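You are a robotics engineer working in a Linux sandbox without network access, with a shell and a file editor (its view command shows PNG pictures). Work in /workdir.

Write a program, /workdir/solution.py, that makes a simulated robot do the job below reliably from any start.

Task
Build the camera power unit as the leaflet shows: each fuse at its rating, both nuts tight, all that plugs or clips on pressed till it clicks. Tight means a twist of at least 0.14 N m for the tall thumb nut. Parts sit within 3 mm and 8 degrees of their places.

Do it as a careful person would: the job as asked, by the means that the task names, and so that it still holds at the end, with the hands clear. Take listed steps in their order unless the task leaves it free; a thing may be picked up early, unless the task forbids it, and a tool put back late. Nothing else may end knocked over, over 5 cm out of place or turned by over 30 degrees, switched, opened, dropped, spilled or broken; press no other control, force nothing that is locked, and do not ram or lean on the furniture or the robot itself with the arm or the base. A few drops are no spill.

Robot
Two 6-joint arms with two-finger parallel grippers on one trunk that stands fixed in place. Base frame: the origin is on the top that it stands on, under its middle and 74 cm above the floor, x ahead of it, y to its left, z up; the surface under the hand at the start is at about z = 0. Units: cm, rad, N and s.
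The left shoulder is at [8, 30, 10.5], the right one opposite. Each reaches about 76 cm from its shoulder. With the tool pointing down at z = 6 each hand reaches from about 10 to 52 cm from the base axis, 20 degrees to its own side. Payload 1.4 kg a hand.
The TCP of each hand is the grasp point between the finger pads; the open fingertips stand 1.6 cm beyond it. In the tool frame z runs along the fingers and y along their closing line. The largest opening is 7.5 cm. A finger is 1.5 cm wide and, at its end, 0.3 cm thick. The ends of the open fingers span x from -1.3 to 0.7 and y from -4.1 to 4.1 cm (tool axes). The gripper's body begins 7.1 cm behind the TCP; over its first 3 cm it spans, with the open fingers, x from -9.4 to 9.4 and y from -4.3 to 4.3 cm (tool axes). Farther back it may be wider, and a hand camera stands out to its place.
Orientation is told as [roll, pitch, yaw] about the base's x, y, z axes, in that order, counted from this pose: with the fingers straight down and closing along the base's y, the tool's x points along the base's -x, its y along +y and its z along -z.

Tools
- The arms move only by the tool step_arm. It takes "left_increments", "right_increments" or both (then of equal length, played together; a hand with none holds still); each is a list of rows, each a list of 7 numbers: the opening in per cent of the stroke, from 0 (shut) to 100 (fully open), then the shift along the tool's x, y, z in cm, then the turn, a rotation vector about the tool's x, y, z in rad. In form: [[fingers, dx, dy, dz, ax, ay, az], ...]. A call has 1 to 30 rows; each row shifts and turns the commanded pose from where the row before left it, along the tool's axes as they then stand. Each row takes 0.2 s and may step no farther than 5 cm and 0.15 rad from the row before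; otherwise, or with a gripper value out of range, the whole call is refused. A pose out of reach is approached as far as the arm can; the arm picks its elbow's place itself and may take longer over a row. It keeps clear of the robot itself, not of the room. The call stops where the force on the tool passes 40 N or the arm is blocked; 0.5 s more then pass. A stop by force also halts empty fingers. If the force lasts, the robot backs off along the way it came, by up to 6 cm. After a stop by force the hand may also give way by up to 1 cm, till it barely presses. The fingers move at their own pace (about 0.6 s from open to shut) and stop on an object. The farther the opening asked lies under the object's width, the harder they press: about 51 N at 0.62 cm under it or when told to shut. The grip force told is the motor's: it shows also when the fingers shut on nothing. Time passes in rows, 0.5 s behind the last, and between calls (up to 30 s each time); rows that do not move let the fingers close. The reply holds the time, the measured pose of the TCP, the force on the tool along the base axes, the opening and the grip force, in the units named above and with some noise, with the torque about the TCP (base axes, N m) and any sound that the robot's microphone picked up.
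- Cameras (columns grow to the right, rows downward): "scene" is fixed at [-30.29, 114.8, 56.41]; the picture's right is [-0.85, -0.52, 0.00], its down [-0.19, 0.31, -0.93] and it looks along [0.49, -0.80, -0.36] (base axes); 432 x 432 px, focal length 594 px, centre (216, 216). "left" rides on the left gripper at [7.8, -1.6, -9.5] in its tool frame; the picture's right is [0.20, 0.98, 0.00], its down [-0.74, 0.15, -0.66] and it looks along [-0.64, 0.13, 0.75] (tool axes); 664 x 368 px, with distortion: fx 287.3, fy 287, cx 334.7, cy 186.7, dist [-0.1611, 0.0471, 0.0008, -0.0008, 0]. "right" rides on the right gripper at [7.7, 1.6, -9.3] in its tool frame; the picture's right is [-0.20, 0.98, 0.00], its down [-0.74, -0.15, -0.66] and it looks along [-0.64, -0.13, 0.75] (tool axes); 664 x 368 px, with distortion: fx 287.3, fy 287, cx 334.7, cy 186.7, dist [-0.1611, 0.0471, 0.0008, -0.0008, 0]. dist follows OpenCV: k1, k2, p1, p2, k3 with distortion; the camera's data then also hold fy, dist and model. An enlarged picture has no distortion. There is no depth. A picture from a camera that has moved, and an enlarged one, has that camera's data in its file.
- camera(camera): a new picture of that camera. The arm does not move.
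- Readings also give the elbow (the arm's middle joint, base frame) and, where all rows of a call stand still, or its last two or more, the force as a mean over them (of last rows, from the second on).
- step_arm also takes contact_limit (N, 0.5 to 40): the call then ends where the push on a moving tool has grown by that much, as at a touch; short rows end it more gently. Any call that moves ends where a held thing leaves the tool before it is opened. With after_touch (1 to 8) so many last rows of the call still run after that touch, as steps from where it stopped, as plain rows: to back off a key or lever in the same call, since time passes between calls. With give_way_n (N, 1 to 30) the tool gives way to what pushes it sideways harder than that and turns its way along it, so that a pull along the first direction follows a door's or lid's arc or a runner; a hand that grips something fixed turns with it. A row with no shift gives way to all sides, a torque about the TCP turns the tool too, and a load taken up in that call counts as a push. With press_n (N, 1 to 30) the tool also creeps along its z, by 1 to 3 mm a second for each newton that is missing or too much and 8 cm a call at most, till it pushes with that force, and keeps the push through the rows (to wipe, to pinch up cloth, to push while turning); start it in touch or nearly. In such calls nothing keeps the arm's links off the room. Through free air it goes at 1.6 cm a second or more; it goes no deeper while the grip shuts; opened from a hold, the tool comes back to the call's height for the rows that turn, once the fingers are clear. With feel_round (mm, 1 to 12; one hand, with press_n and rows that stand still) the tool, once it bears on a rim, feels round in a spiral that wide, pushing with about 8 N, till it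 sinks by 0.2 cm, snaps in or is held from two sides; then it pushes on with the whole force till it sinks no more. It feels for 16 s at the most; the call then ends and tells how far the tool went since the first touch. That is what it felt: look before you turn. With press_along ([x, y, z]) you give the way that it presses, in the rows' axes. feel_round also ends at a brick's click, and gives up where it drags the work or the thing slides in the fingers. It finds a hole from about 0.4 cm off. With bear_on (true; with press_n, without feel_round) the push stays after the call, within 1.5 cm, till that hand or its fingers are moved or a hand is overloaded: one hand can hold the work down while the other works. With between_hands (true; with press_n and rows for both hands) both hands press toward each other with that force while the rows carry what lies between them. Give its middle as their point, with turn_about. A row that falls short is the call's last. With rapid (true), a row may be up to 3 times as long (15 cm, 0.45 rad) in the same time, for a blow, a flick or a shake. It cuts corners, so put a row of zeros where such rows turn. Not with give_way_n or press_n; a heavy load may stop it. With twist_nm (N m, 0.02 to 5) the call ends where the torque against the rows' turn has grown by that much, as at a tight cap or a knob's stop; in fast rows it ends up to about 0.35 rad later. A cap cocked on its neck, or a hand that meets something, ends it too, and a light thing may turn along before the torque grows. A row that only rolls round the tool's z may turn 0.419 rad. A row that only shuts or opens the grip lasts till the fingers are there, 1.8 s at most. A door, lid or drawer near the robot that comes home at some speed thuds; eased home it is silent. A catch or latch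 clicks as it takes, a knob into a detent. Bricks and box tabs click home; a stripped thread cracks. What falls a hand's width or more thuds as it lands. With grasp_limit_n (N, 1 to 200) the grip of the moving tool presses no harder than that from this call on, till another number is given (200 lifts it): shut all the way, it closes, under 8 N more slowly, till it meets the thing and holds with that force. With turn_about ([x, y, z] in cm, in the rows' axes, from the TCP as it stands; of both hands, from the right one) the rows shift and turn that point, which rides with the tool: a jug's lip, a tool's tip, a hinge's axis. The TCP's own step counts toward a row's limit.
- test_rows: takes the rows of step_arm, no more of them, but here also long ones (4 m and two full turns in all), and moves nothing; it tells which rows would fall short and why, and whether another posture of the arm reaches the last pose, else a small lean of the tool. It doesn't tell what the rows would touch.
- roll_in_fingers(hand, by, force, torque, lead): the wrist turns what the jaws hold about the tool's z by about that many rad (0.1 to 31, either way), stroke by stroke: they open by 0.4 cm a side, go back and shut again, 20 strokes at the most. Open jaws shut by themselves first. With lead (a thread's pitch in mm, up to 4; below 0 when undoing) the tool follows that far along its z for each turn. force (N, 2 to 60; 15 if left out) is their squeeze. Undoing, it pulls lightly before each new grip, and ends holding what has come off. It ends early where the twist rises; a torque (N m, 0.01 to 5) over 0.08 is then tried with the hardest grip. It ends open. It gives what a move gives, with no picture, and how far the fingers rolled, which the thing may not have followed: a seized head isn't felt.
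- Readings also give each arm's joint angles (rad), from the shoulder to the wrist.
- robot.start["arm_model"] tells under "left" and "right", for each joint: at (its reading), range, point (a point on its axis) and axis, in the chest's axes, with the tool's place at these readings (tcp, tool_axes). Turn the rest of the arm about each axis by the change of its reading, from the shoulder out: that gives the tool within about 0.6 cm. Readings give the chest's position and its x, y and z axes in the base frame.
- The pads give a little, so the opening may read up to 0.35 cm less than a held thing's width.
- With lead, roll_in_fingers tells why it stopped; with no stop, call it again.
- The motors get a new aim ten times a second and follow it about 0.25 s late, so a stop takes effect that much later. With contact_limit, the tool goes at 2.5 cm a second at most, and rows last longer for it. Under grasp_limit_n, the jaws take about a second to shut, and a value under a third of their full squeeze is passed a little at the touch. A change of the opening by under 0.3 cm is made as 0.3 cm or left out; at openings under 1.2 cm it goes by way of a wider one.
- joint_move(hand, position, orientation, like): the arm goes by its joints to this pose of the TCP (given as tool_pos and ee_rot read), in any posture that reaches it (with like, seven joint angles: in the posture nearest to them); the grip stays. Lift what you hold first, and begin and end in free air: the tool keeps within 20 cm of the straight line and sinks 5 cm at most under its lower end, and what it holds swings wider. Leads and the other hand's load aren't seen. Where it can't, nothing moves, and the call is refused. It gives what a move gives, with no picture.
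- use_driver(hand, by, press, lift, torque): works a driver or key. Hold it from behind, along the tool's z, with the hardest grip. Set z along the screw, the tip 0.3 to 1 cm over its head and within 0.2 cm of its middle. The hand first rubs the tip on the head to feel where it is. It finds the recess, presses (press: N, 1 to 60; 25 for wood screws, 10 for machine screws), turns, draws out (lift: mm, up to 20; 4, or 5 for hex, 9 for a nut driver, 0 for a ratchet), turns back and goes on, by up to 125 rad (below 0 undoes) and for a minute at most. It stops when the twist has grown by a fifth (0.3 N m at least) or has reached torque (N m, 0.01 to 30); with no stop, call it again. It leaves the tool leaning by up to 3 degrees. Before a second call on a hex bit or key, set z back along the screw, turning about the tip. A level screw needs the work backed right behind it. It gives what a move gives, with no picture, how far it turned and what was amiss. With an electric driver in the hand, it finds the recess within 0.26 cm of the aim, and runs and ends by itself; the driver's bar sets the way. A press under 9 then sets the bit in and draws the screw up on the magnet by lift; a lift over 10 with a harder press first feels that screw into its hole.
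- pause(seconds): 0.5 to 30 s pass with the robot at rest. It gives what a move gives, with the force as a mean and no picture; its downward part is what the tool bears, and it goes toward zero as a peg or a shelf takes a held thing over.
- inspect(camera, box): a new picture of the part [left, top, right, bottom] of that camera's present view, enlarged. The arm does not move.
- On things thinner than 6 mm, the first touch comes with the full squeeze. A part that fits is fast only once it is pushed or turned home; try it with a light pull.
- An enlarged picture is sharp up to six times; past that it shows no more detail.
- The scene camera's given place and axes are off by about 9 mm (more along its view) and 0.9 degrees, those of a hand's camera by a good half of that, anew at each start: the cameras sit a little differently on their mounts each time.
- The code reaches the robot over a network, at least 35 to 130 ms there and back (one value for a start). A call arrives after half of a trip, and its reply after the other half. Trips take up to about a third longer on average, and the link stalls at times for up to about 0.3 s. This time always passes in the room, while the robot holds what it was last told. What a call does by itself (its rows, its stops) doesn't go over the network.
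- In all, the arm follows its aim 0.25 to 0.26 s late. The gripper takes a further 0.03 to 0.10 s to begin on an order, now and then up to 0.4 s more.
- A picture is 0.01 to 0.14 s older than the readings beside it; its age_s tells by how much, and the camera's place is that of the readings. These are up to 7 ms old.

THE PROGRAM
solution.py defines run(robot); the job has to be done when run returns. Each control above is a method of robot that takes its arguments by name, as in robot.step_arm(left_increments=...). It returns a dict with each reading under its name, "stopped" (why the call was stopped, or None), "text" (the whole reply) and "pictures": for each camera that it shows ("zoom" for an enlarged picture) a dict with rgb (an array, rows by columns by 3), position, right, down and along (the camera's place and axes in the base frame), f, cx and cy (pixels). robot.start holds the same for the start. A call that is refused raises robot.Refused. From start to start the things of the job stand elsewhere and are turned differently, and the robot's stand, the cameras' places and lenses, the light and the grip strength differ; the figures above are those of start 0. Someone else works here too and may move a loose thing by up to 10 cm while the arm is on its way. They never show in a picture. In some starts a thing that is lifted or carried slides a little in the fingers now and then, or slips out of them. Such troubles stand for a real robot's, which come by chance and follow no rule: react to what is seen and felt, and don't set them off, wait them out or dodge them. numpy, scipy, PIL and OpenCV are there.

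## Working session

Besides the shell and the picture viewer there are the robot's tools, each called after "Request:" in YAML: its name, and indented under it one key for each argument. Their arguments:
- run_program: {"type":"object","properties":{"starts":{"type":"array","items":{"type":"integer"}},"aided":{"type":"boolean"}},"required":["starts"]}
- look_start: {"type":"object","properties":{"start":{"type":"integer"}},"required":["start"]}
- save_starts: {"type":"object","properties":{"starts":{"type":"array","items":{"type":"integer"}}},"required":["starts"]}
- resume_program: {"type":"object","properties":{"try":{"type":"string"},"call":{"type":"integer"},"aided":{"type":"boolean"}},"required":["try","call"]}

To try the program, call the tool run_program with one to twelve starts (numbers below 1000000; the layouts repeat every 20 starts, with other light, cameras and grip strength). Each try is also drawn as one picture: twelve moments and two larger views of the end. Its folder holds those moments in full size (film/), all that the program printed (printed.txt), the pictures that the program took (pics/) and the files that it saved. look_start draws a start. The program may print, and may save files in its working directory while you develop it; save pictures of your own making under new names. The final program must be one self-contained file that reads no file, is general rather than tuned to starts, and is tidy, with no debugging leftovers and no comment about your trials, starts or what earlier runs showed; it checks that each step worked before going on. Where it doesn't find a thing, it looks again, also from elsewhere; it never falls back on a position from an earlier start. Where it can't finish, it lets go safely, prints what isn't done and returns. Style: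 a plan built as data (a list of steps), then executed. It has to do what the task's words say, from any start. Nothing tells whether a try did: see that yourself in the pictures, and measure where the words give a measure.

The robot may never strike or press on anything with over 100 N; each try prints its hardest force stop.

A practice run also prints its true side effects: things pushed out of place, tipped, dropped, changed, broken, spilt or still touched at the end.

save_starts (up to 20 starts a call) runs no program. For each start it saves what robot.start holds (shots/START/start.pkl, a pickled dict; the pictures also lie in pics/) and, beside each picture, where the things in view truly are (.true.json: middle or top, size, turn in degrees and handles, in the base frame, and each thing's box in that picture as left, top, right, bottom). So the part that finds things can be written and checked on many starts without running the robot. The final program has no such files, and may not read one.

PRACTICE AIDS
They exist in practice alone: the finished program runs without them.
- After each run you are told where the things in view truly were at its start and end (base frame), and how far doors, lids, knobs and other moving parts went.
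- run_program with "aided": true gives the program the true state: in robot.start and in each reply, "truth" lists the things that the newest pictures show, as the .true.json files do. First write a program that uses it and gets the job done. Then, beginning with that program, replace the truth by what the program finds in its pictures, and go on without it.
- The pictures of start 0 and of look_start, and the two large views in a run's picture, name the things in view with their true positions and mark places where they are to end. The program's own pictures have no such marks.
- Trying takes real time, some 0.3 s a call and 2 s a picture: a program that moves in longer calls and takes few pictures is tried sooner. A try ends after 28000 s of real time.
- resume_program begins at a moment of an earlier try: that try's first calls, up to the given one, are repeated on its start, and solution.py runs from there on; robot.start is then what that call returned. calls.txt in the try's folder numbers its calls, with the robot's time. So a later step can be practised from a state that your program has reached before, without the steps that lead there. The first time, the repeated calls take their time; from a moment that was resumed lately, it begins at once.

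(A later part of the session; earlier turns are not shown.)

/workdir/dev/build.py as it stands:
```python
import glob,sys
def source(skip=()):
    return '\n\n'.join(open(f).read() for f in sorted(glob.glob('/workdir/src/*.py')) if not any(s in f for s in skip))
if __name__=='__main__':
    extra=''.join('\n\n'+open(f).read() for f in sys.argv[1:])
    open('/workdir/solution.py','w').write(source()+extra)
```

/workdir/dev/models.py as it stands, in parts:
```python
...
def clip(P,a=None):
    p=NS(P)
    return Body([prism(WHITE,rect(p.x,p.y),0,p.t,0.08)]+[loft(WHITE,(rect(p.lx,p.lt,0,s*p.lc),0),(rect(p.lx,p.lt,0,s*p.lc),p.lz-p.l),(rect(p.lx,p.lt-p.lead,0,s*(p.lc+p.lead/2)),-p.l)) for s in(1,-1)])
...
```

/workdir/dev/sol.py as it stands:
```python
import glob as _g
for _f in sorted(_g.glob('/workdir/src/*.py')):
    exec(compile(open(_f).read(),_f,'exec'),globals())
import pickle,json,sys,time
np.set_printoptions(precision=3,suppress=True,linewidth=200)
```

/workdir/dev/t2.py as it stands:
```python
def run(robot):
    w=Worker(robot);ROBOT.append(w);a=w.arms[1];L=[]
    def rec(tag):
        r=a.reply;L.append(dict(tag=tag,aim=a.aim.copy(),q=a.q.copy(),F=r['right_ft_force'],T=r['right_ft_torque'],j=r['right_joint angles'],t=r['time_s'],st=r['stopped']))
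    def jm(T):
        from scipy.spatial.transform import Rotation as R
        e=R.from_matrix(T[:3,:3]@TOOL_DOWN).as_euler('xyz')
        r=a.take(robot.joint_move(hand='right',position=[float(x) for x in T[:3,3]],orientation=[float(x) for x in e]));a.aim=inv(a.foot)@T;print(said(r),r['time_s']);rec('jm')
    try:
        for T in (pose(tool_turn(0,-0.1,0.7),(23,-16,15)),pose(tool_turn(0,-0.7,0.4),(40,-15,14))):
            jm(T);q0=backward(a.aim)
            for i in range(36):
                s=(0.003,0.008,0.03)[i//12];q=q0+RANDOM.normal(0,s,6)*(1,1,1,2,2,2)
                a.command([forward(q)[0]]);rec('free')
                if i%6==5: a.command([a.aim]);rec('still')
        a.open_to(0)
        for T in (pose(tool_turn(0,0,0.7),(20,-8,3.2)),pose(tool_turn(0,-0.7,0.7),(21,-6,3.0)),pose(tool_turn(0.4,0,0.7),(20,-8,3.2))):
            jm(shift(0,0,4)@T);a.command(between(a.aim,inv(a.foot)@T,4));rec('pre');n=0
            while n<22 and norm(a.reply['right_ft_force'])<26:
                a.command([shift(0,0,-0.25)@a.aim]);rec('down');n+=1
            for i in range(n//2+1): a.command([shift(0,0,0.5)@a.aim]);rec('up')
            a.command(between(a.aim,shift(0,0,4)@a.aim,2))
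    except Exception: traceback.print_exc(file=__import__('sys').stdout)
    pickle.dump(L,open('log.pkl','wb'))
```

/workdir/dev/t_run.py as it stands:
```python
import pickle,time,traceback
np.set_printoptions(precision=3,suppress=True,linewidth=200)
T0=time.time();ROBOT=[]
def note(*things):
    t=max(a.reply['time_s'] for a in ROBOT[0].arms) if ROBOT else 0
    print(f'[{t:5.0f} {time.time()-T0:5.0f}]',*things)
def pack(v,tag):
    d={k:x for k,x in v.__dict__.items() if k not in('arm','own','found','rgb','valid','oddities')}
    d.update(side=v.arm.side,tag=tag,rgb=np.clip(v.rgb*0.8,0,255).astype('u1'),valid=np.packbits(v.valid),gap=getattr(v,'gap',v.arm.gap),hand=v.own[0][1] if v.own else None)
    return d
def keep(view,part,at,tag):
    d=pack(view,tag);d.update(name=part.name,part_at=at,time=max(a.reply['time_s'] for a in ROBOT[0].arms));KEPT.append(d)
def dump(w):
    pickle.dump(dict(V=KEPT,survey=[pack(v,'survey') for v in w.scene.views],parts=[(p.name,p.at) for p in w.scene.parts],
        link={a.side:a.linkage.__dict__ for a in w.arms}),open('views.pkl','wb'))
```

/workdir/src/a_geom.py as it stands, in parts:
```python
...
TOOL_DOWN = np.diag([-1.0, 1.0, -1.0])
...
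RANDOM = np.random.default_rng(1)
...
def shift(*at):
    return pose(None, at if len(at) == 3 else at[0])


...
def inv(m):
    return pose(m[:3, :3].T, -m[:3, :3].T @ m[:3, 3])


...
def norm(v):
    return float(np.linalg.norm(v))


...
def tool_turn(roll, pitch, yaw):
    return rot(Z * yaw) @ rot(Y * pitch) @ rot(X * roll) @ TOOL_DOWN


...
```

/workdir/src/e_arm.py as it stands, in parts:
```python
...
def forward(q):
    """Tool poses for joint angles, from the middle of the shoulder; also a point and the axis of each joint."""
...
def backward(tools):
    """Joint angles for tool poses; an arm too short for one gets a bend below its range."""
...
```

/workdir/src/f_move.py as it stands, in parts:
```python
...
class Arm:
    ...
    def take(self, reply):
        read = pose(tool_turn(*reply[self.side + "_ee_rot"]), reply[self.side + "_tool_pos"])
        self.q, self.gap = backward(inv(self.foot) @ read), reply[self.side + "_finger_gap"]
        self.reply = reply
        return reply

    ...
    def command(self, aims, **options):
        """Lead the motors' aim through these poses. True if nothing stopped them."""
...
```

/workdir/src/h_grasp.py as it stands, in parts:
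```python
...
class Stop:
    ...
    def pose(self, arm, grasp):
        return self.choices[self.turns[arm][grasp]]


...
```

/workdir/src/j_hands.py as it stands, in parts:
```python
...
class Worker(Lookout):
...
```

Request:
run_program:
  starts: [7,0,3]

```text
start 7: the program ran to its end; ended at 25 s after 31 calls; force stops 0; side effects: none; picture: runs/014_start7/film.png
truly, at the start (base frame, cm): supply module middle [50.1, 31.2, 2.3], turned 12.0 degrees; standby block battery middle [48.0, -18.8, 3.5], turned -17.0 degrees; purple blade fuse middle [33.1, 25.2, 1.2], turned 120.0 degrees; terminal block middle [32.9, 32.8, 1.5], turned 163.0 degrees; red blade fuse middle [38.3, 35.8, 1.2], turned -58.0 degrees; terminal block middle [20.4, 14.9, 0.6], turned 160.0 degrees; grey blade fuse middle [33.0, 21.6, 1.2], turned 22.0 degrees; terminal block middle [16.2, 27.2, 0.6], turned -49.0 degrees; orange blade fuse middle [36.0, 30.5, 1.9], turned -90.0 degrees; terminal block middle [50.1, 15.0, 1.5], turned 41.0 degrees; fuse guard middle [27.7, -32.4, 1.6], turned 86.0 degrees; plug-in relay middle [31.6, -16.2, 2.0], turned 102.0 degrees; round buzzer middle [32.2, -35.4, 1.0], turned -4.0 degrees; tamper contact middle [42.8, -29.9, 1.5], turned 9.0 degrees; tall thumb nut middle [49.0, 20.0, 2.9], turned -90.0 degrees; tall thumb nut middle [41.5, 22.4, 1.8], turned 57.0 degrees
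truly, at the end (base frame, cm): supply module middle [50.1, 31.2, 2.3], turned 12.0 degrees; standby block battery middle [48.0, -18.8, 3.5], turned -17.0 degrees; purple blade fuse middle [33.1, 25.2, 1.2], turned 120.0 degrees; terminal block middle [32.9, 32.8, 1.5], turned 163.0 degrees; red blade fuse middle [38.3, 35.8, 1.2], turned -58.0 degrees; terminal block middle [20.4, 14.9, 0.6], turned 160.0 degrees; grey blade fuse middle [33.0, 21.6, 1.2], turned 22.0 degrees; terminal block middle [16.2, 27.2, 0.6], turned -49.0 degrees; orange blade fuse middle [36.0, 30.5, 1.9], turned -90.0 degrees; terminal block middle [50.1, 15.0, 1.5], turned 41.0 degrees; fuse guard middle [27.7, -32.4, 1.6], turned 86.0 degrees; plug-in relay middle [31.6, -16.2, 2.0], turned 102.0 degrees; round buzzer middle [32.2, -35.4, 1.0], turned -4.0 degrees; tamper contact middle [42.8, -29.9, 1.5], turned 9.0 degrees; tall thumb nut middle [49.0, 20.0, 2.9], turned -90.0 degrees; tall thumb nut middle [41.5, 22.4, 1.8], turned 57.0 degrees
 1.4
Traceback (most recent call last):
  File "solution.py", line 1913, in run
    a.command([forward(q)[0]]);rec('free')
    ~~~~~~~~~^^^^^^^^^^^^^^^^^
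  File "solution.py", line 1064, in command
    reply = self.take(self.robot.step_arm(**{self.side + "_increments": rows}, **options))
                      ~~~~~~~~~~~~~~~~~~~^^^^^^^^^^^^^^^^^^^^^^^^^^^^^^^^^^^^^^^^^^^^^^^^
Refused: row 1 steps farther than a row can; nothing moved

start 0: the program ran to its end; ended at 24 s after 31 calls; force stops 0; side effects: none; picture: runs/014_start0/film.png
truly, at the start (base frame, cm): supply module middle [46.3, 36.8, 2.3], turned 122.0 degrees; standby block battery middle [45.5, -12.0, 3.5], turned -90.0 degrees; purple blade fuse middle [36.0, 31.0, 1.9], turned -90.0 degrees; terminal block middle [20.1, 19.7, 0.6], turned -124.0 degrees; red blade fuse middle [32.3, 50.0, 0.3], turned -19.0 degrees; terminal block middle [24.3, 16.5, 1.2], turned -94.0 degrees; grey blade fuse middle [34.1, 24.6, 1.2], turned -95.0 degrees; terminal block middle [20.6, 32.9, 0.6], turned -81.0 degrees; orange blade fuse middle [33.4, 38.0, 1.2], turned 143.0 degrees; terminal block middle [30.0, 26.5, 2.2], turned -90.0 degrees; fuse guard middle [31.0, -14.4, 1.6], turned -90.0 degrees; plug-in relay middle [49.5, 3.3, 2.0], turned -52.0 degrees; round buzzer middle [42.8, -22.7, 1.9], turned 136.0 degrees; tamper contact middle [28.6, -27.0, 1.5], turned 114.0 degrees; tall thumb nut middle [48.8, 21.6, 1.8], turned -82.0 degrees; tall thumb nut middle [43.0, 25.0, 2.9], turned -90.0 degrees
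truly, at the end (base frame, cm): supply module middle [46.3, 36.8, 2.3], turned 122.0 degrees; standby block battery middle [45.5, -12.0, 3.5], turned -90.0 degrees; purple blade fuse middle [36.0, 31.0, 1.9], turned -90.0 degrees; terminal block middle [20.1, 19.7, 0.6], turned -124.0 degrees; red blade fuse middle [32.3, 50.0, 0.3], turned -19.0 degrees; terminal block middle [24.3, 16.5, 1.2], turned -94.0 degrees; grey blade fuse middle [34.1, 24.6, 1.2], turned -95.0 degrees; terminal block middle [20.6, 32.9, 0.6], turned -81.0 degrees; orange blade fuse middle [33.4, 38.0, 1.2], turned 143.0 degrees; terminal block middle [30.0, 26.5, 2.2], turned -90.0 degrees; fuse guard middle [31.0, -14.4, 1.6], turned -90.0 degrees; plug-in relay middle [49.5, 3.3, 2.0], turned -52.0 degrees; round buzzer middle [42.8, -22.7, 1.9], turned 136.0 degrees; tamper contact middle [28.6, -27.0, 1.5], turned 114.0 degrees; tall thumb nut middle [48.8, 21.6, 1.8], turned -82.0 degrees; tall thumb nut middle [43.0, 25.0, 2.9], turned -90.0 degrees
 1.4
Traceback (most recent call last):
  File "solution.py", line 1913, in run
    a.command([forward(q)[0]]);rec('free')
    ~~~~~~~~~^^^^^^^^^^^^^^^^^
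  File "solution.py", line 1064, in command
    reply = self.take(self.robot.step_arm(**{self.side + "_increments": rows}, **options))
                      ~~~~~~~~~~~~~~~~~~~^^^^^^^^^^^^^^^^^^^^^^^^^^^^^^^^^^^^^^^^^^^^^^^^
Refused: row 1 steps farther than a row can; nothing moved

start 3: the program ran to its end; ended at 23 s after 31 calls; force stops 0; side effects: none; picture: runs/014_start3/film.png
truly, at the start (base frame, cm): supply module middle [53.4, 26.7, 2.2], turned -172.0 degrees; standby block battery middle [45.5, -22.0, 3.5], turned -90.0 degrees; purple blade fuse middle [26.3, 19.0, 1.2], turned -45.0 degrees; terminal block middle [13.3, 13.9, 0.6], turned 120.0 degrees; red blade fuse middle [37.4, 36.8, 0.3], turned -177.0 degrees; terminal block middle [18.5, 12.8, 0.6], turned 155.0 degrees; grey blade fuse middle [36.0, 16.5, 1.9], turned -90.0 degrees; terminal block middle [38.4, 22.0, 1.5], turned 101.0 degrees; orange blade fuse middle [27.7, 25.0, 1.2], turned -24.0 degrees; terminal block middle [48.5, 3.9, 1.5], turned 154.0 degrees; fuse guard middle [42.4, -37.8, 1.6], turned -161.0 degrees; plug-in relay middle [35.5, -20.5, 3.0], turned -90.0 degrees; round buzzer middle [42.2, -32.0, 1.9], turned -112.0 degrees; tamper contact middle [29.7, -44.0, 0.6], turned -25.0 degrees; tall thumb nut middle [49.0, 15.0, 2.9], turned -90.0 degrees; tall thumb nut middle [41.6, 15.9, 1.8], turned 28.0 degrees
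truly, at the end (base frame, cm): supply module middle [53.4, 26.7, 2.2], turned -172.0 degrees; standby block battery middle [45.5, -22.0, 3.5], turned -90.0 degrees; purple blade fuse middle [26.3, 19.0, 1.2], turned -45.0 degrees; terminal block middle [13.3, 13.9, 0.6], turned 120.0 degrees; red blade fuse middle [37.4, 36.8, 0.3], turned -177.0 degrees; terminal block middle [18.5, 12.8, 0.6], turned 155.0 degrees; grey blade fuse middle [36.0, 16.5, 1.9], turned -90.0 degrees; terminal block middle [38.4, 22.0, 1.5], turned 101.0 degrees; orange blade fuse middle [27.7, 25.0, 1.2], turned -24.0 degrees; terminal block middle [48.5, 3.9, 1.5], turned 154.0 degrees; fuse guard middle [42.4, -37.8, 1.6], turned -161.0 degrees; plug-in relay middle [35.5, -20.5, 3.0], turned -90.0 degrees; round buzzer middle [42.2, -32.0, 1.9], turned -112.0 degrees; tall thumb nut middle [49.0, 15.0, 2.9], turned -90.0 degrees; tall thumb nut middle [41.6, 15.9, 1.8], turned 28.0 degrees; battery clip middle [48.9, -29.6, 2.1], turned 105.0 degrees
 1.4
Traceback (most recent call last):
  File "solution.py", line 1913, in run
    a.command([forward(q)[0]]);rec('free')
    ~~~~~~~~~^^^^^^^^^^^^^^^^^
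  File "solution.py", line 1064, in command
    reply = self.take(self.robot.step_arm(**{self.side + "_increments": rows}, **options))
                      ~~~~~~~~~~~~~~~~~~~^^^^^^^^^^^^^^^^^^^^^^^^^^^^^^^^^^^^^^^^^^^^^^^^
Refused: row 1 steps farther than a row can; nothing moved
```

```bash
cd /workdir && sed -i 's/a.command(\[forward(q)\[0\]\]);rec/a.command(between(a.aim,forward(q)[0],1+2*(i>23)));rec/' dev/t2.py && sed -i "s/^    pickle.dump(L,open/    print(T0,time.time());pickle.dump(L,open/" dev/t2.py && python3 dev/build.py dev/t_run.py dev/t2.py
```

```text
(no output)
```

Request:
run_program:
  starts: [7,20]

```text
start 7: the program ran to its end; ended at 157 s after 179 calls; force stops 0; side effects: none; picture: runs/015_start7/film.png
truly, at the start (base frame, cm): supply module middle [50.1, 31.2, 2.3], turned 12.0 degrees; standby block battery middle [48.0, -18.8, 3.5], turned -17.0 degrees; purple blade fuse middle [33.1, 25.2, 1.2], turned 120.0 degrees; terminal block middle [32.9, 32.8, 1.5], turned 163.0 degrees; red blade fuse middle [38.3, 35.8, 1.2], turned -58.0 degrees; terminal block middle [20.4, 14.9, 0.6], turned 160.0 degrees; grey blade fuse middle [33.0, 21.6, 1.2], turned 22.0 degrees; terminal block middle [16.2, 27.2, 0.6], turned -49.0 degrees; orange blade fuse middle [36.0, 30.5, 1.9], turned -90.0 degrees; terminal block middle [50.1, 15.0, 1.5], turned 41.0 degrees; fuse guard middle [27.7, -32.4, 1.6], turned 86.0 degrees; plug-in relay middle [31.6, -16.2, 2.0], turned 102.0 degrees; round buzzer middle [32.2, -35.4, 1.0], turned -4.0 degrees; tamper contact middle [42.8, -29.9, 1.5], turned 9.0 degrees; tall thumb nut middle [49.0, 20.0, 2.9], turned -90.0 degrees; tall thumb nut middle [41.5, 22.4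, 1.8], turned 57.0 degrees
truly, at the end (base frame, cm): supply module middle [50.1, 31.2, 2.3], turned 12.0 degrees; standby block battery middle [48.0, -18.8, 3.5], turned -17.0 degrees; purple blade fuse middle [33.1, 25.2, 1.2], turned 120.0 degrees; terminal block middle [32.9, 32.8, 1.5], turned 163.0 degrees; red blade fuse middle [38.3, 35.8, 1.2], turned -58.0 degrees; terminal block middle [20.4, 14.9, 0.6], turned 160.0 degrees; grey blade fuse middle [33.0, 21.6, 1.2], turned 22.0 degrees; terminal block middle [16.2, 27.2, 0.6], turned -49.0 degrees; orange blade fuse middle [36.0, 30.5, 1.9], turned -90.0 degrees; terminal block middle [50.1, 15.0, 1.5], turned 41.0 degrees; fuse guard middle [27.7, -32.4, 1.6], turned 86.0 degrees; plug-in relay middle [31.6, -16.2, 2.0], turned 102.0 degrees; round buzzer middle [32.2, -35.4, 1.0], turned -4.0 degrees; tamper contact middle [42.8, -29.9, 1.5], turned 9.0 degrees; tall thumb nut middle [49.0, 20.0, 2.9], turned -90.0 degrees; tall thumb nut middle [41.5, 22.4, 1.8], turned 57.0 degrees
 1.4
 40.6
 81.3
 110.6
 130.1
1798661803.851621 1798661944.3614068

start 20: the program ran to its end; ended at 169 s after 183 calls; force stops 0; side effects: none; picture: runs/015_start20/film.png
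truly, at the start (base frame, cm): supply module middle [46.3, 36.8, 2.3], turned 122.0 degrees; standby block battery middle [45.5, -12.0, 3.5], turned -90.0 degrees; purple blade fuse middle [36.0, 31.0, 1.9], turned -90.0 degrees; terminal block middle [20.1, 19.7, 0.6], turned -124.0 degrees; red blade fuse middle [32.3, 50.0, 0.3], turned -19.0 degrees; terminal block middle [24.3, 16.5, 1.2], turned -94.0 degrees; grey blade fuse middle [34.1, 24.6, 1.2], turned -95.0 degrees; terminal block middle [20.6, 32.9, 0.6], turned -81.0 degrees; orange blade fuse middle [33.4, 38.0, 1.2], turned 143.0 degrees; terminal block middle [30.0, 26.5, 2.2], turned -90.0 degrees; fuse guard middle [31.0, -14.4, 1.6], turned -90.0 degrees; plug-in relay middle [49.5, 3.3, 2.0], turned -52.0 degrees; round buzzer middle [42.8, -22.7, 1.9], turned 136.0 degrees; tamper contact middle [28.6, -27.0, 1.5], turned 114.0 degrees; tall thumb nut middle [48.8, 21.6, 1.8], turned -82.0 degrees; tall thumb nut middle [43.0, 25.0, 2.9], turned -90.0 degrees
truly, at the end (base frame, cm): supply module middle [46.3, 36.8, 2.3], turned 122.0 degrees; standby block battery middle [45.5, -12.0, 3.5], turned -90.0 degrees; purple blade fuse middle [36.0, 31.0, 1.9], turned -90.0 degrees; terminal block middle [20.1, 19.7, 0.6], turned -124.0 degrees; red blade fuse middle [32.3, 50.0, 0.3], turned -19.0 degrees; terminal block middle [24.3, 16.5, 1.2], turned -94.0 degrees; grey blade fuse middle [34.1, 24.6, 1.2], turned -95.0 degrees; terminal block middle [20.6, 32.9, 0.6], turned -81.0 degrees; orange blade fuse middle [33.4, 38.0, 1.2], turned 143.0 degrees; terminal block middle [30.0, 26.5, 2.2], turned -90.0 degrees; fuse guard middle [31.0, -14.4, 1.6], turned -90.0 degrees; plug-in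 relay middle [49.5, 3.3, 2.0], turned -52.0 degrees; round buzzer middle [42.8, -22.7, 1.9], turned 136.0 degrees; tall thumb nut middle [48.8, 21.6, 1.8], turned -82.0 degrees; tall thumb nut middle [43.0, 25.0, 2.9], turned -90.0 degrees; battery clip middle [53.2, -21.6, 2.0], turned 110.0 degrees
 1.4
 42.9
 85.8
 116.7
 142.1
1798661807.2964127 1798661956.7214584
```

```bash
cd /workdir/dev && cat > t_fric.py <<'E'
from tools import *
np.set_printoptions(precision=1)
for st in (7,20):
    L=pickle.load(open(f'/workdir/runs/015_start{st}/log.pkl','rb'))
    Q=np.array([l['q'] for l in L]);A=np.array([backward(l['aim']) for l in L])
    def tau(l):
        T,P,Ax=forward(l['q']);J=np.c_[np.cross(Ax,T[:3,3]-P)/100,Ax];return J@np.r_[l['F'],l['T']]
    Tq=np.array([tau(l) for l in L]);lag=A-Q
    tags=np.array([l['tag'] for l in L])
    print('K',[round(-np.polyfit(lag[:,j],Tq[:,j],1)[0],1) for j in range(6)],'offs',[round(np.polyfit(lag[:,j],Tq[:,j],1)[1],2) for j in range(6)],'res',[round(np.std(Tq[:,j]-np.polyval(np.polyfit(lag[:,j],Tq[:,j],1),lag[:,j])),3) for j in range(6)])
    if st==7:
      for i in list(range(0,43))+list(range(86,125)):
        print(i,tags[i],'dA',(A[i]-A[i-1])*1000,'dq',(Q[i]-Q[i-1])*1000,'lag',lag[i]*1000, *((np.array(L[i]['F']),(L[i]['aim'][:3,3]-forward(Q[i])[0][:3,3])*10) if i>85 else ()))
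E
python3 t_fric.py
```

```text
K [np.float64(56.9), np.float64(79.6), np.float64(84.6), np.float64(6.2), np.float64(11.3), np.float64(5.8)] offs [np.float64(0.01), np.float64(0.1), np.float64(0.1), np.float64(0.07), np.float64(0.03), np.float64(0.01)] res [np.float64(0.285), np.float64(0.588), np.float64(1.015), np.float64(0.605), np.float64(0.156), np.float64(0.072)]
0 jm dA [ -55.5 -272.4 -246.9  438.5 -398.6  -59.3] dq [ -54.1 -274.2 -249.4  434.9 -403.9  -59.1] lag [ 1.8 -6.   3.2  1.7 -5.1  0.8]
1 free dA [ 1.   2.5  1.  -7.8  5.4  2.7] dq [ 5.3 -4.7  3.7 -5.   2.6  4.3] lag [-2.5  1.2  0.4 -1.1 -2.2 -0.8]
2 free dA [-2.6 -0.7  0.1  9.6 -5.3  0.6] dq [-5.2  1.6 -2.1  7.5 -0.7 -3.1] lag [ 0.  -1.1  2.6  1.  -6.8  2.9]
3 free dA [-0.6 -2.2 -2.5  1.8  0.1 -5. ] dq [ 3.  -0.9  0.3 -0.5 -5.1  1. ] lag [-3.6 -2.5 -0.2  3.3 -1.6 -3.1]
4 free dA [-0.1 -0.3  1.5 -5.2  7.5  7.8] dq [ 1.3  0.3 -0.2 -0.1  0.1  9.3] lag [-5.  -3.   1.5 -1.9  5.8 -4.6]
5 free dA [-5.8 -4.9 -0.5 -0.9 -6.5 -4.7] dq [-8.5 -3.3  1.4 -2.1  1.  -9.4] lag [-2.3 -4.7 -0.4 -0.7 -1.6  0.1]
6 free dA [14.5  2.3 -0.6 14.8  2.6  2.7] dq [11.2 -1.2 -2.3 12.4 -0.4  3.1] lag [ 1.  -1.2  1.3  1.7  1.4 -0.4]
7 still dA [0. 0. 0. 0. 0. 0.] dq [-0.3  0.2  0.2 -0.4  0.  -0.3] lag [ 1.2 -1.4  1.1  2.1  1.3 -0.1]
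8 free dA [ -7.9  -1.6   1.6 -11.6 -11.2  -8.1] dq [-1.3 -0.8  0.6 -6.8 -6.2 -7.3] lag [-5.3 -2.2  2.2 -2.7 -3.7 -0.9]
9 free dA [ 1.3  2.1 -0.8 -0.1  7.6  1.1] dq [-1.3  0.1  0.7 -0.8 -1.1  0.7] lag [-2.8 -0.2  0.6 -2.   5.  -0.6]
10 free dA [ 2.   5.5  1.3 -5.5  4.2  0. ] dq [-0.5  6.  -1.3  0.4  7.  -0.5] lag [-0.3 -0.7  3.2 -7.8  2.2 -0.1]
11 free dA [  0.9  -5.9   1.8   4.8 -11.9   1.1] dq [-2.1 -2.2  1.9  0.2 -7.  -0.1] lag [ 2.6 -4.4  3.1 -3.2 -2.7  1.1]
12 free dA [-2.5  4.  -5.7 -6.5  8.7 -0.9] dq [-2.   1.  -2.4 -2.5  4.2 -2. ] lag [ 2.1 -1.4 -0.2 -7.2  1.7  2.1]
13 free dA [ 0.5  1.5 -2.   8.2  6.2  1. ] dq [ 4.  -1.4 -1.6  2.1  3.8  2. ] lag [-1.4  1.5 -0.6 -1.1  4.   1.1]
14 still dA [0. 0. 0. 0. 0. 0.] dq [-2.4  0.7 -0.8  2.2  1.  -0.4] lag [ 1.   0.8  0.2 -3.3  3.   1.5]
15 free dA [ -7.2   3.7   7.   12.8 -12.9 -21.9] dq [ -0.8   1.3   2.5  10.1  -7.6 -18.8] lag [-5.3  3.3  4.7 -0.5 -2.3 -1.6]
16 free dA [  5.6  -9.6   4.2 -11.2 -20.6   4.6] dq [  1.1  -2.    2.   -8.5 -18.2   5.1] lag [-0.9 -4.3  6.9 -3.3 -4.6 -2.2]
17 free dA [  8.    9.  -11.3  -3.1  33.2  26.6] dq [ 7.   7.3 -3.4  0.8 23.7 23.9] lag [ 0.1 -2.5 -1.  -7.2  4.9  0.5]
18 free dA [ -0.1  -3.4   4.4  -4.1   9.8 -43.5] dq [ -2.4  -2.6   0.1  -8.9  13.3 -42.2] lag [ 2.4 -3.3  3.2 -2.4  1.3 -0.8]
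19 free dA [ -8.1  -1.8 -10.6   9.5 -27.3  49.8] dq [ -6.1  -1.6  -3.1   7.1 -19.4  43.6] lag [ 0.4 -3.5 -4.3 -0.  -6.6  5.3]
20 free dA [  0.1   5.1  21.2   0.8  -3.6 -38. ] dq [ -2.1   1.9   5.6   2.1  -6.1 -33. ] lag [ 2.6 -0.3 11.3 -1.4 -4.1  0.3]
21 still dA [0. 0. 0. 0. 0. 0.] dq [0. 0. 0. 0. 0. 0.] lag [ 2.6 -0.3 11.3 -1.4 -4.1  0.3]
22 free dA [ 15.   -6.2 -15.3  -3.8  10.9  37.9] dq [13.9 -2.7 -1.2  0.3  6.4 29.7] lag [ 3.8 -3.8 -2.8 -5.4  0.5  8.4]
23 free dA [-13.8   1.   -0.2   5.2 -13.5  -3. ] dq [-14.    0.1  -1.   -0.2  -7.   -0. ] lag [ 4.1 -3.  -2.  -0.  -6.   5.5]
24 free dA [ 11.9 -12.3 -14.    2.4  57.3 -26.7] dq [  9.9 -11.8 -10.7   0.4  47.4 -20. ] lag [ 6.1 -3.5 -5.4  1.9  3.9 -1.2]
25 free dA [-22.2  16.9  13.  -18.  -46.3  24.5] dq [-15.9  11.7   1.  -12.7 -39.9  16. ] lag [-0.1  1.6  6.6 -3.3 -2.6  7.4]
26 free dA [  6.8  -2.5   5.3  -5.4   0.5 -23.7] dq [  6.5   3.4   7.7  -7.2  -4.8 -11.4] lag [ 0.1 -4.2  4.2 -1.6  2.6 -4.9]
27 free dA [  3.3 -11.2  -7.3  36.8   4.3  14.3] dq [ -1.3 -12.8   0.2  30.7   6.6   0.6] lag [ 4.7 -2.7 -3.3  4.5  0.3  8.8]
28 still dA [0. 0. 0. 0. 0. 0.] dq [-1.1  0.2 -0.5  0.4  0.1 -1.1] lag [ 5.9 -2.8 -2.7  4.2  0.2  9.9]
29 free dA [ 15.3  -3.6   1.9   2.2  17.8 -68.7] dq [ 19.7  -3.2  -0.8   5.6  11.9 -54.1] lag [ 1.5 -3.3 -0.1  0.8  6.1 -4.7]
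30 free dA [  9.7  -5.1 -24.8 -79.5 -40.4 167.2] dq [  4.3  -8.3 -21.  -77.6 -29.1 160.2] lag [ 6.9 -0.1 -3.9 -1.2 -5.2  2.3]
31 free dA [ -60.3   22.5  -32.5   53.9   77.4 -111.8] dq [ -48.4   17.1  -27.4   47.3   65.  -102.5] lag [-5.   5.3 -9.   5.4  7.2 -7.1]
32 free dA [16.4  2.1 85.1 39.9 64.4 26.7] dq [ 8.1  4.6 74.9 41.4 64.1 19.9] lag [ 3.3  2.8  1.3  4.   7.5 -0.3]
33 free dA [   1.1  -10.7  -23.2  -33.3 -120.2   -2.1] dq [   6.4   -6.8  -15.4  -28.5 -110.3    1.4] lag [-2.  -1.1 -6.5 -0.8 -2.4 -3.8]
34 free dA [-32.4  28.7 -15.1 -76.9  40.1  68.6] dq [-33.2  20.  -12.4 -73.5  37.   62. ] lag [-1.2  7.5 -9.1 -4.3  0.6  2.8]
35 still dA [0. 0. 0. 0. 0. 0.] dq [-0.6 -0.4  0.4  0.1  0.1 -0.6] lag [-0.5  8.  -9.5 -4.3  0.5  3.4]
36 free dA [  64.9  -20.1  -10.7  242.7   14.6 -147.4] dq [  62.3  -13.4  -15.7  236.9   11.7 -139. ] lag [ 2.   1.4 -4.5  1.5  3.4 -5. ]
37 free dA [ -38.2   -2.2  -18.7 -162.2  -80.4  141.9] dq [ -38.9   -2.2  -16.9 -157.7  -71.6  129.7] lag [ 2.7  1.4 -6.3 -3.  -5.4  7.2]
38 free dA [  52.3  -83.9   47.9 -107.2   94.1  -63.5] dq [  52.1  -83.8   46.1 -113.7   84.3  -49.7] lag [ 2.9  1.3 -4.5  3.5  4.5 -6.6]
39 free dA [ -12.4   49.4   53.6  218.3 -130.5   12.3] dq [ -12.5   47.5   43.9  217.4 -126.    -1.2] lag [ 2.9  3.2  5.1  4.4 -0.   6.9]
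40 free dA [-36.7  31.2 -92.8  -9.2   5.7 -40.1] dq [-35.6  37.6 -88.2  -5.2   7.4 -30.6] lag [ 1.8 -3.1  0.5  0.4 -1.7 -2.6]
41 free dA [  35.2  -18.7   30.8 -145.8   50.1  -52.5] dq [  32.2  -18.8   31.6 -146.8   43.5  -50.8] lag [ 4.9 -3.1 -0.4  1.4  4.9 -4.3]
42 still dA [0. 0. 0. 0. 0. 0.] dq [ 3.5  1.8 -1.4  1.5 -2.5  2.5] lag [ 1.4 -4.8  1.1 -0.2  7.4 -6.7]
86 jm dA [511.2 237.9 -75.2 521.6 -76.5 276.2] dq [514.7 226.  -61.2 513.6 -68.5 270. ] lag [-0.8  5.8 -7.8  2.8 -2.9  3.2] [ 2.8  1.9 -0.4] [1.3 0.9 0.3]
87 pre dA [   0.    44.5  113.6 -158.1    0.     0. ] dq [  -1.9   44.2  106.2 -156.3    2.6    0.1] lag [ 1.1  6.  -0.4  1.  -5.5  3.1] [-1.3  0.1  2.2] [ 0.1 -0.7 -1.4]
88 down dA [ 0.   3.6  6.4 -9.9  0.   0. ] dq [ 3.3  2.1  5.1 -6.7 -2.   3.3] lag [-2.2  7.5  0.8 -2.2 -3.5 -0.2] [-0.2  0.3 -0.1] [ 0.8 -0.9 -2.1]
89 down dA [ 0.   3.7  6.3 -9.9  0.   0. ] dq [-0.8  6.2  4.8 -9.1  0.5 -0.8] lag [-1.4  4.9  2.3 -3.  -4.1  0.6] [-0.2  0.3  1. ] [ 0.6 -0.9 -1.8]
90 down dA [ 0.   3.8  6.2 -9.9  0.   0. ] dq [ 0.6  5.4  2.9 -8.3 -0.   0.6] lag [-2.   3.3  5.6 -4.7 -4.1  0. ] [0.4 0.2 1.3] [ 0.4 -1.5 -2.1]
91 down dA [ 0.   3.9  6.1 -9.9  0.   0. ] dq [  0.3   1.9   8.8 -10.8  -0.    0.3] lag [-2.3  5.2  2.8 -3.9 -4.1 -0.3] [ 0.5 -0.1  0.9] [ 0.8 -1.1 -2. ]
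92 down dA [  0.    3.9   6.  -10.    0.    0. ] dq [ -0.6   4.3   8.2 -14.5  -0.5  -0.6] lag [-1.7  4.9  0.6  0.6 -3.5  0.3] [-1.3 -1.8  1.6] [ 0.4 -1.2 -1.3]
93 down dA [  0.    4.    5.9 -10.    0.    0. ] dq [-2.   5.3  5.7 -9.   0.5 -2. ] lag [ 0.4  3.6  0.9 -0.3 -4.1  2.4] [-4.  -5.3 -1. ] [ 0.1 -0.7 -1.1]
94 down dA [  0.    4.1   5.8 -10.    0.    0. ] dq [ 2.1  0.3  0.1 -0.4 -0.   2.1] lag [-1.8  7.5  6.6 -9.9 -4.1  0.2] [-0.1 -0.2  2.5] [ 0.6 -1.1 -3.5]
95 down dA [  0.    4.2   5.7 -10.    0.    0. ] dq [-1.9  0.3  0.1 -0.4  0.  -1.9] lag [  0.2  11.4  12.3 -19.5  -4.1   2.2] [-0.4  2.7  5.5] [ 0.1 -0.8 -5.9]
96 down dA [  0.    4.3   5.6 -10.    0.    0. ] dq [ 2.1  0.3  0.1 -0.4 -0.   2.1] lag [ -1.9  15.4  17.9 -29.1  -4.1   0.1] [1.5 2.2 7.9] [ 0.6 -1.2 -8.3]
97 down dA [  0.    4.4   5.6 -10.    0.    0. ] dq [ 0.   0.2  0.2 -0.4  0.   0. ] lag [ -1.9  19.7  23.2 -38.7  -4.1   0.1] [1.2 2.6 8.3] [  0.6  -1.2 -10.7]
98 down dA [  0.    4.5   5.5 -10.    0.    0. ] dq [ 0.3  1.4 -0.8 -0.5 -0.   0.3] lag [ -2.2  22.8  29.5 -48.1  -4.1  -0.2] [ 0.4  1.3 10.1] [  0.5  -1.5 -13. ]
99 down dA [  0.    4.6   5.4 -10.    0.    0. ] dq [-0.9 -0.   0.5 -0.4  0.  -0.9] lag [ -1.3  27.4  34.5 -57.7  -4.1   0.7] [ 0.8  1.7 11.8] [  0.3  -1.3 -15.4]
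100 down dA [  0.    4.7   5.3 -10.    0.    0. ] dq [ 1.3 -5.7  6.8 -7.4  0.4  1.2] lag [ -2.6  37.8  33.  -60.3  -4.4  -0.6] [ 0.5  2.3 13.8] [  0.7  -1.5 -17.7]
101 down dA [  0.    4.8   5.2 -10.    0.    0. ] dq [0. 0. 0. 0. 0. 0.] lag [ -2.6  42.5  38.2 -70.2  -4.4  -0.6] [-0.2  1.3 14.9] [  0.7  -1.5 -20.2]
102 down dA [  0.    4.9   5.1 -10.    0.    0. ] dq [-0.3 -0.8  1.3 -1.4 -0.3 -0.3] lag [ -2.3  48.2  42.1 -78.8  -4.2  -0.2] [ 0.4  2.3 16.3] [  0.6  -1.4 -22.6]
103 down dA [  0.   5.   5. -10.   0.   0.] dq [-0.9 -1.1  2.2 -1.6  1.9 -0.9] lag [ -1.4  54.3  44.9 -87.2  -6.1   0.7] [ 0.6  1.8 19.8] [  0.8  -1.2 -24.9]
104 down dA [  0.    5.1   4.9 -10.    0.    0. ] dq [ 1.9  0.1 -0.2  0.   0.  -0.1] lag [ -3.3  59.2  50.  -97.2  -6.1   0.7] [ 0.4  0.7 21.2] [  1.2  -1.5 -27.4]
105 down dA [  0.    5.2   4.8 -10.    0.    0. ] dq [-3.7  0.3  0.5 -0.8 -0.   0.3] lag [   0.4   64.    54.3 -106.4   -6.1    0.4] [ 1.   2.6 24.6] [  0.4  -1.  -29.7]
106 down dA [  0.    5.2   4.7 -10.    0.    0. ] dq [ 2.8 -0.7  1.1 -1.4 -0.3  0.8] lag [  -2.4   70.    58.  -115.    -5.9   -0.4] [ 2.   1.8 23.8] [  1.   -1.4 -32.1]
107 down dA [  0.    5.3   4.7 -10.    0.    0. ] dq [-1.8  0.4  0.7  0.5  1.5 -1.8] lag [  -0.7   74.9   61.9 -125.5   -7.4    1.4] [ 1.4  1.6 25.5] [  1.   -0.9 -34.4]
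108 down dA [  0.    5.4   4.6 -10.    0.    0. ] dq [ 0.1 -1.3  4.2 -2.9 -0.   0.1] lag [  -0.8   81.6   62.3 -132.6   -7.4    1.2] [ 1.   0.7 26.8] [  1.4  -0.4 -36.3]
109 up dA [  0.  -10.8  -9.2  20.    0.    0. ] dq [ 0.4 -1.5 -2.2  0.3  1.1  1.4] lag [  -1.2   72.3   55.3 -112.9   -8.5   -0.2] [ 0.1  1.4 23.7] [  1.2  -1.3 -32.1]
110 up dA [  0.  -10.4  -9.6  20.    0.    0. ] dq [ 0.7 -0.1 -0.7  0.9  0.  -1.3] lag [ -1.9  62.   46.5 -93.8  -8.5   1.1] [ 0.1  0.4 19.4] [  1.3  -1.4 -27.3]
111 up dA [  0. -10. -10.  20.   0.   0.] dq [-3.7  0.1 -1.9  1.8  0.  -1.7] lag [  1.8  51.8  38.4 -75.6  -8.5   2.8] [-0.3  0.9 16. ] [  0.3  -1.  -22.7]
112 up dA [  0.   -9.7 -10.3  20.    0.    0. ] dq [ 3.6 -1.1  1.3 -0.3 -0.   1.6] lag [ -1.7  43.2  26.8 -55.3  -8.5   1.3] [-0.8 -1.9 12.6] [  1.3  -1.3 -17.7]
113 up dA [  0.   -9.3 -10.7  20.    0.    0. ] dq [-1.7 -0.7 -0.   0.7 -0.   0.3] lag [ -0.1  34.6  16.1 -36.1  -8.5   0.9] [ 0.8 -0.6 10.4] [  1.   -1.  -12.9]
114 up dA [  0.   -8.9 -11.   20.    0.    0. ] dq [-0.3 -0.3 -1.   1.2  0.  -0.3] lag [  0.2  26.    6.1 -17.4  -8.5   1.2] [-1.4 -1.8  4.5] [ 0.9 -1.  -8.2]
115 up dA [  0.   -8.6 -11.4  19.9   0.    0. ] dq [-0.  -0.2 -1.6  3.7  0.5 -2. ] lag [ 0.2 17.7 -3.7 -1.2 -9.1  3.3] [-1.5 -3.1  0.3] [ 1.1 -0.7 -3.7]
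116 up dA [  0.   -8.2 -11.7  19.9   0.    0. ] dq [-1.4 -0.3 -8.6 12.4 -1.2 -0.4] lag [ 1.7  9.8 -6.8  6.3 -7.9  3.7] [-0.4 -0.5 -0.1] [ 0.6 -0.4 -0.9]
117 up dA [  0.   -7.8 -12.1  19.9   0.    0. ] dq [ 1.1 -0.1 -9.  16.1  0.8  0.1] lag [ 0.6  2.1 -9.9 10.1 -8.7  3.6] [-1.1 -1.3 -0.5] [ 1.4 -0.   1.7]
118 up dA [  0.   -7.4 -12.4  19.9   0.    0. ] dq [ -0.3  -0.7 -15.   23.   -0.2  -1.3] lag [ 0.8 -4.6 -7.3  6.9 -8.5  4.8] [-0.4 -0.6 -1.3] [1.5 0.4 2.7]
119 up dA [  0.   -7.1 -12.8  19.8   0.    0. ] dq [  0.1  -8.2 -10.6  16.8  -0.5   1.1] lag [ 0.8 -3.5 -9.5 10.  -8.   3.8] [-1.  -0.9 -0.6] [1.4 0.3 3. ]
120 jm dA [ 157.  -543.9  450.3 -562.6 -264.2   66.6] dq [ 154.1 -537.7  427.8 -541.8 -268.7   71.1] lag [  3.6  -9.7  13.1 -10.9  -3.6  -0.7] [2.5 2.3 3. ] [-0.8 -0.7 -0.8]
121 pre dA [   0.    71.3  124.8 -196.1    0.     0. ] dq [   0.8   47.9  134.  -192.6   -0.8    0.1] lag [  2.8  13.8   3.8 -14.4  -2.8  -0.8] [-0.2  0.2  0.6] [ 0.1  0.9 -3.2]
122 down dA [  0.    6.    7.2 -13.1   0.    0. ] dq [  2.1  12.2   5.8 -19.8  -1.3   0.4] lag [ 0.7  7.5  5.2 -7.8 -1.4 -1.2] [ 0.6 -1.  -1.6] [-0.2 -0.6 -2.8]
123 down dA [  0.    6.2   7.1 -13.3   0.    0. ] dq [ -1.    5.7   7.1 -10.4  -0.6  -0.1] lag [  1.7   8.    5.2 -10.7  -0.8  -1.1] [0.2 0.  1.4] [-0.3  0.1 -2.6]
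124 down dA [  0.    6.4   7.  -13.4   0.    0. ] dq [  0.6   8.7  13.1 -21.6  -0.4   0.5] lag [ 1.1  5.7 -0.9 -2.4 -0.4 -1.6] [-0.4  1.1  0.9] [-0.   0.4 -0.9]
K [np.float64(50.8), np.float64(82.7), np.float64(85.2), np.float64(5.4), np.float64(9.8), np.float64(5.6)] offs [np.float64(-0.01), np.float64(-0.0), np.float64(0.15), np.float64(0.04), np.float64(0.03), np.float64(0.0)] res [np.float64(0.278), np.float64(0.522), np.float64(0.928), np.float64(0.597), np.float64(0.16), np.float64(0.065)]
```

```bash
cd /workdir/dev && cat > t_fric2.py <<'E'
from tools import *
np.set_printoptions(precision=1)
L=pickle.load(open(f'/workdir/runs/015_start7/log.pkl','rb'))
Q=np.array([l['q'] for l in L]);A=np.array([backward(l['aim']) for l in L]);J=np.array([l['j'] for l in L])[:,[0,1,3,4,5,6]]-[0,0,0,0,math.pi/2,0]
print('q-j mean',(Q-J).mean(0)*1000,'sd',(Q-J).std(0)*1000)
for i in range(94,102): print(J[i]*1000,(Q[i]-J[i])*1000,forward(Q[i])[0][:3,3]*10)
K=np.array([80,80,80,10,10,10.])
for i in range(122,165,2):
    l=L[i];T,P,Ax=forward(l['q']);Jm=np.c_[np.cross(Ax,T[:3,3]-P)/100,Ax]
    W=np.linalg.solve(Jm,-K*(A[i]-Q[i]))
    print(i,l['tag'],'F',np.array(l['F']),'T*10',np.array(l['T'])*10,'model',W[:3],W[3:]*10,'pos',T[:3,3]*10,'lag',(A[i]-Q[i])*1000)
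E
python3 t_fric2.py
```

```text
q-j mean [-0.2 -0.1 -0.   0.3 91.1 -0.2] sd [  0.8   1.    1.1   1.1 398.    1. ]
[ 962.   202.  2039.   895.    -4.8  260. ] [ 0.1  1.1 -1.1  1.4  8.9  0.1] [139.4 221.  -86.9]
[ 960.   202.  2039.   894.    -4.8  260. ] [ 0.2  1.4 -1.1  2.1  8.9 -1.8] [139.9 220.7 -87. ]
[ 963.   202.  2039.   894.    -4.8  260. ] [-0.7  1.7 -1.   1.7  8.9  0.3] [139.4 221.1 -87.1]
[ 962.   204.  2040.   894.    -4.8  260. ] [ 0.3 -0.1 -1.8  1.3  8.9  0.3] [139.4 221.1 -87.2]
[ 963.   204.  2040.   894.    -4.8  260. ] [-0.4  1.3 -2.6  0.8  8.9  0.6] [139.5 221.4 -87.4]
[ 962.   204.  2040.   892.    -4.8  260. ] [-0.3  1.3 -2.2  2.3  8.9 -0.3] [139.7 221.2 -87.5]
[ 963.   199.  2046.   887.    -4.8  262. ] [-0.   0.6 -1.4 -0.1  9.2 -1. ] [139.3 221.4 -87.7]
[ 963.   199.  2046.   887.    -4.8  260. ] [-0.   0.6 -1.4 -0.1  9.2  1. ] [139.3 221.4 -87.7]
122 down F [ 0.6 -1.  -1.6] T*10 [0.4 0.2 0.5] model [-0.6 -1.6  3. ] [0.1 1.6 0.3] pos [150.2 240.5 -74.6] lag [ 0.7  7.5  5.2 -7.8 -1.4 -1.2]
124 down F [-0.4  1.1  0.9] T*10 [-0.4  0.7 -0.1] model [-0.7 -2.3  1.1] [ 3.7 -0.7  1. ] pos [150.  239.5 -81.5] lag [ 1.1  5.7 -0.9 -2.4 -0.4 -1.6]
126 down F [-0.8 -0.1  3.4] T*10 [-0.8  0.5 -0.3] model [ 0.1 -2.1  2.6] [1.5 2.3 1.2] pos [150.5 240.1 -85.2] lag [ 2.8  7.   3.4 -6.3 -2.4 -0.6]
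128 down F [-2.2 -2.2  7.4] T*10 [-0.5  1.3  0.3] model [-1.9 -3.   8. ] [-2.5  4.  -0.2] pos [150.2 240.7 -86.4] lag [  0.   17.3  13.  -24.6  -0.7  -1.5]
130 down F [-3.8 -3.8 14.1] T*10 [-1.8  0.7 -1. ] model [-4.  -5.9 15. ] [-4.6  6.7 -0.2] pos [150.4 240.4 -86.7] lag [ -0.7  32.8  23.4 -49.1   1.7   1.3]
132 down F [-7.4 -7.9 17.2] T*10 [-0.8  0.9 -0.3] model [-7.9 -9.9 21.8] [-3.7  5.5 -0.6] pos [150.2 240.2 -87.1] lag [ -4.5  50.7  30.3 -70.6   7.6   1.6]
134 down F [-10.3 -10.3  24.2] T*10 [-0.6  0.7 -0.8] model [-10.2 -11.8  26.7] [-5.1  6.  -1.2] pos [149.6 239.7 -89.8] lag [ -7.   61.2  35.7 -89.4   9.8   2. ]
136 up F [-6.5 -8.1 11.9] T*10 [-1.8  0.4 -0.4] model [ -7.4 -10.5  13.4] [ 7.4 -3.   1.8] pos [150.4 240.2 -86.8] lag [ -4.7  40.   11.6 -33.7   8.4   4.2]
138 up F [-2.7 -2.5  0.3] T*10 [-0.1 -0.9 -0.4] model [-3.9 -4.8  0.4] [10.1 -8.8  1.6] pos [149.9 239.1 -86.4] lag [-4.5 10.9 -7.9  5.1  8.3  4. ]
140 up F [ 1.5  2.7 -1. ] T*10 [ 0.3 -0.6  0.7] model [-2.4 -1.7 -1.5] [ 5.2 -6.1  0.2] pos [148.7 238.5 -79.1] lag [-4.   2.  -7.6  2.2  3.5 -0.1]
142 jm F [-4.3 -3.  -3.1] T*10 [-0.4 -0.6 -0.5] model [-5.2 -2.9 -1.3] [  7.6 -10.4  -5.2] pos [138.1 218.7 -32.5] lag [-2.8 10.  -8.6  0.8  2.1 -0.8]
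144 down F [-0.6  0.6  1.9] T*10 [-0.1  0.1 -0.4] model [-0.5  0.3  1.6] [-1.3 -2.   0.2] pos [140.5 220.2 -73.6] lag [-2.1  5.2  3.8 -4.1  4.2  0. ]
146 down F [0.1 0.2 0.9] T*10 [0.1 0.4 0.2] model [-1.9 -0.8  1.3] [ 1.5 -4.9 -1.4] pos [140.1 220.2 -78.5] lag [-2.1  7.9  0.9 -2.2  2.3  1. ]
148 down F [-1.8  0.2  0.3] T*10 [-0.4  0.2 -0.5] model [-2.1 -0.6  1.5] [ 1.  -5.4 -1.5] pos [140.3 220.3 -83.4] lag [-2.7  8.3  1.3 -2.1  4.4 -1.8]
150 down F [1.4 0.3 2.4] T*10 [-0.3 -1.2  0.1] model [-1.  -0.1  2.8] [-0.9 -3.5 -0.1] pos [140.4 220.6 -86.9] lag [-2.3  9.8  5.7 -8.5  2.3 -0.3]
152 down F [-0.4 -1.4  6. ] T*10 [-0.2 -1.5  0.3] model [-0.4 -0.2  6.2] [-2.5 -3.6  0.5] pos [140.2 220.8 -87.6] lag [ -1.4  18.7  13.4 -24.5  -0.6  -1.6]
154 down F [ 0.3 -1.4 10. ] T*10 [-0.8 -0.9  0.3] model [1.3 0.1 9.9] [-5.6 -1.1  2.7] pos [139.8 221.1 -87.9] lag [  0.1  26.3  23.4 -44.4  -6.8  -0.1]
156 down F [ 1.7 -1.6 13.7] T*10 [-0.6 -1.2  0.7] model [ 1.2 -0.9 13.7] [-5.7 -2.8  2.3] pos [139.5 221.3 -87.8] lag [  2.   38.1  30.8 -62.4 -11.7  -2.4]
158 down F [ 3.5 -3.1 19.7] T*10 [-0.9 -0.8  0.5] model [ 2.5 -1.5 17.4] [-6.9 -1.7  3.3] pos [139.5 221.2 -88.1] lag [  5.3  47.3  39.3 -81.9 -16.8  -2.2]
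160 down F [ 1.9 -4.4 19.7] T*10 [-0.1 -1.7 -0.5] model [ 4.5 -3.5 20.7] [-5.3  0.9  3.4] pos [139.9 220.9 -88.5] lag [ 14.4  55.7  46.  -99.8 -29.   -1.3]
162 down F [ 3.9 -4.8 24.7] T*10 [-0.5 -1.8  0.1] model [ 4.3 -5.3 24.2] [-3.8 -1.3  2.4] pos [139.9 220.8 -88.8] lag [  18.3   67.5   51.4 -116.7  -34.9   -1.5]
164 up F [ 4.1 -5.7 22.3] T*10 [-0.7 -1.5  0.1] model [ 4.5 -5.3 22.2] [-2.7 -0.2  2.1] pos [139.9 220.8 -88.6] lag [  18.8   61.8   47.4 -107.2  -36.    -1. ]
```

```bash
cd /workdir
cat > dev/t3.py <<'E'
def run(robot):
    w=Worker(robot);ROBOT.append(w);a=w.arms[1];L=[]
    def jm(T):
        e=Rotation.from_matrix(T[:3,:3]@TOOL_DOWN).as_euler('xyz')
        r=a.take(robot.joint_move(hand='right',position=[float(x) for x in T[:3,3]],orientation=[float(x) for x in e]));a.aim=inv(a.foot)@T
    D=np.array([3.,4,6,4,4,5])*1e-3;LEV=np.array([36,34,34,26,20,13])
    def go(goal,scheme,first):
        qd=backward(goal);read=forward(a.q)[0];qa=backward(a.aim);lag=qa-a.q;dl=qd-a.q
        n=int(norm(goal[:3,3]-read[:3,3])/1.0)+1
        if scheme=='int':
            rows=np.linspace(qa,qd+lag,n+1)[1:]
        elif scheme=='db':
            s=np.sign(dl)*(np.abs(dl)*LEV>0.02)
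            new=np.where(s==0,np.clip(lag,-.6*D,.6*D),s*D if first else s*np.maximum(s*lag,D))
            rows=np.linspace(a.q,qd,n+1)[1:]+new
        elif scheme=='dither':
            if first: go.b=np.zeros(6)
            else: go.b=go.b+0.7*dl
            rows=np.vstack([np.linspace(qa,qd,n+1)[1:]+go.b,[qd+go.b+k*D for k in (3,-3,2.4,-2,1.6,-1.2,0.8,0)]])
        elif scheme=='dither2':
            if first: go.b=np.zeros(6)
            else: go.b=go.b+0.7*dl
            rows=np.vstack([np.linspace(qa,qd,n+1)[1:]+go.b,[qd+go.b+k*D for k in (2.2,2.2,-1.8,-1.8,1.4,1.4,-1.0,-1.0,0)]])
        q0=a.q;a.command(forward(rows)[0]);e=forward(a.q)[0][:3,3]-goal[:3,3]
        L.append(dict(s=scheme,first=first,q0=q0,q=a.q,aim=backward(a.aim),e=e,qd=qd));return e
    try:
        for T in (pose(tool_turn(0,-0.1,0.7),(28,-10,11)),pose(tool_turn(0,-0.7,0.4),(40,-15,14))):
            jm(T);base=a.aim.copy()
            for scheme in ('int','db','dither','dither2'):
                E=[]
                for i in range(4):
                    goal=shift(RANDOM.normal(0,0.2,3)-Z*(1.5*(i%2)))@base
                    E.append([norm(go(goal,scheme,k==0)) for k in range(3)])
                print(scheme,np.mean(E,0),np.max(E,0))
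    except Exception: traceback.print_exc(file=__import__('sys').stdout)
    print(T0,time.time());pickle.dump(L,open('log.pkl','wb'))
E
python3 dev/build.py dev/t_run.py dev/t3.py
```

```text
(no output)
```

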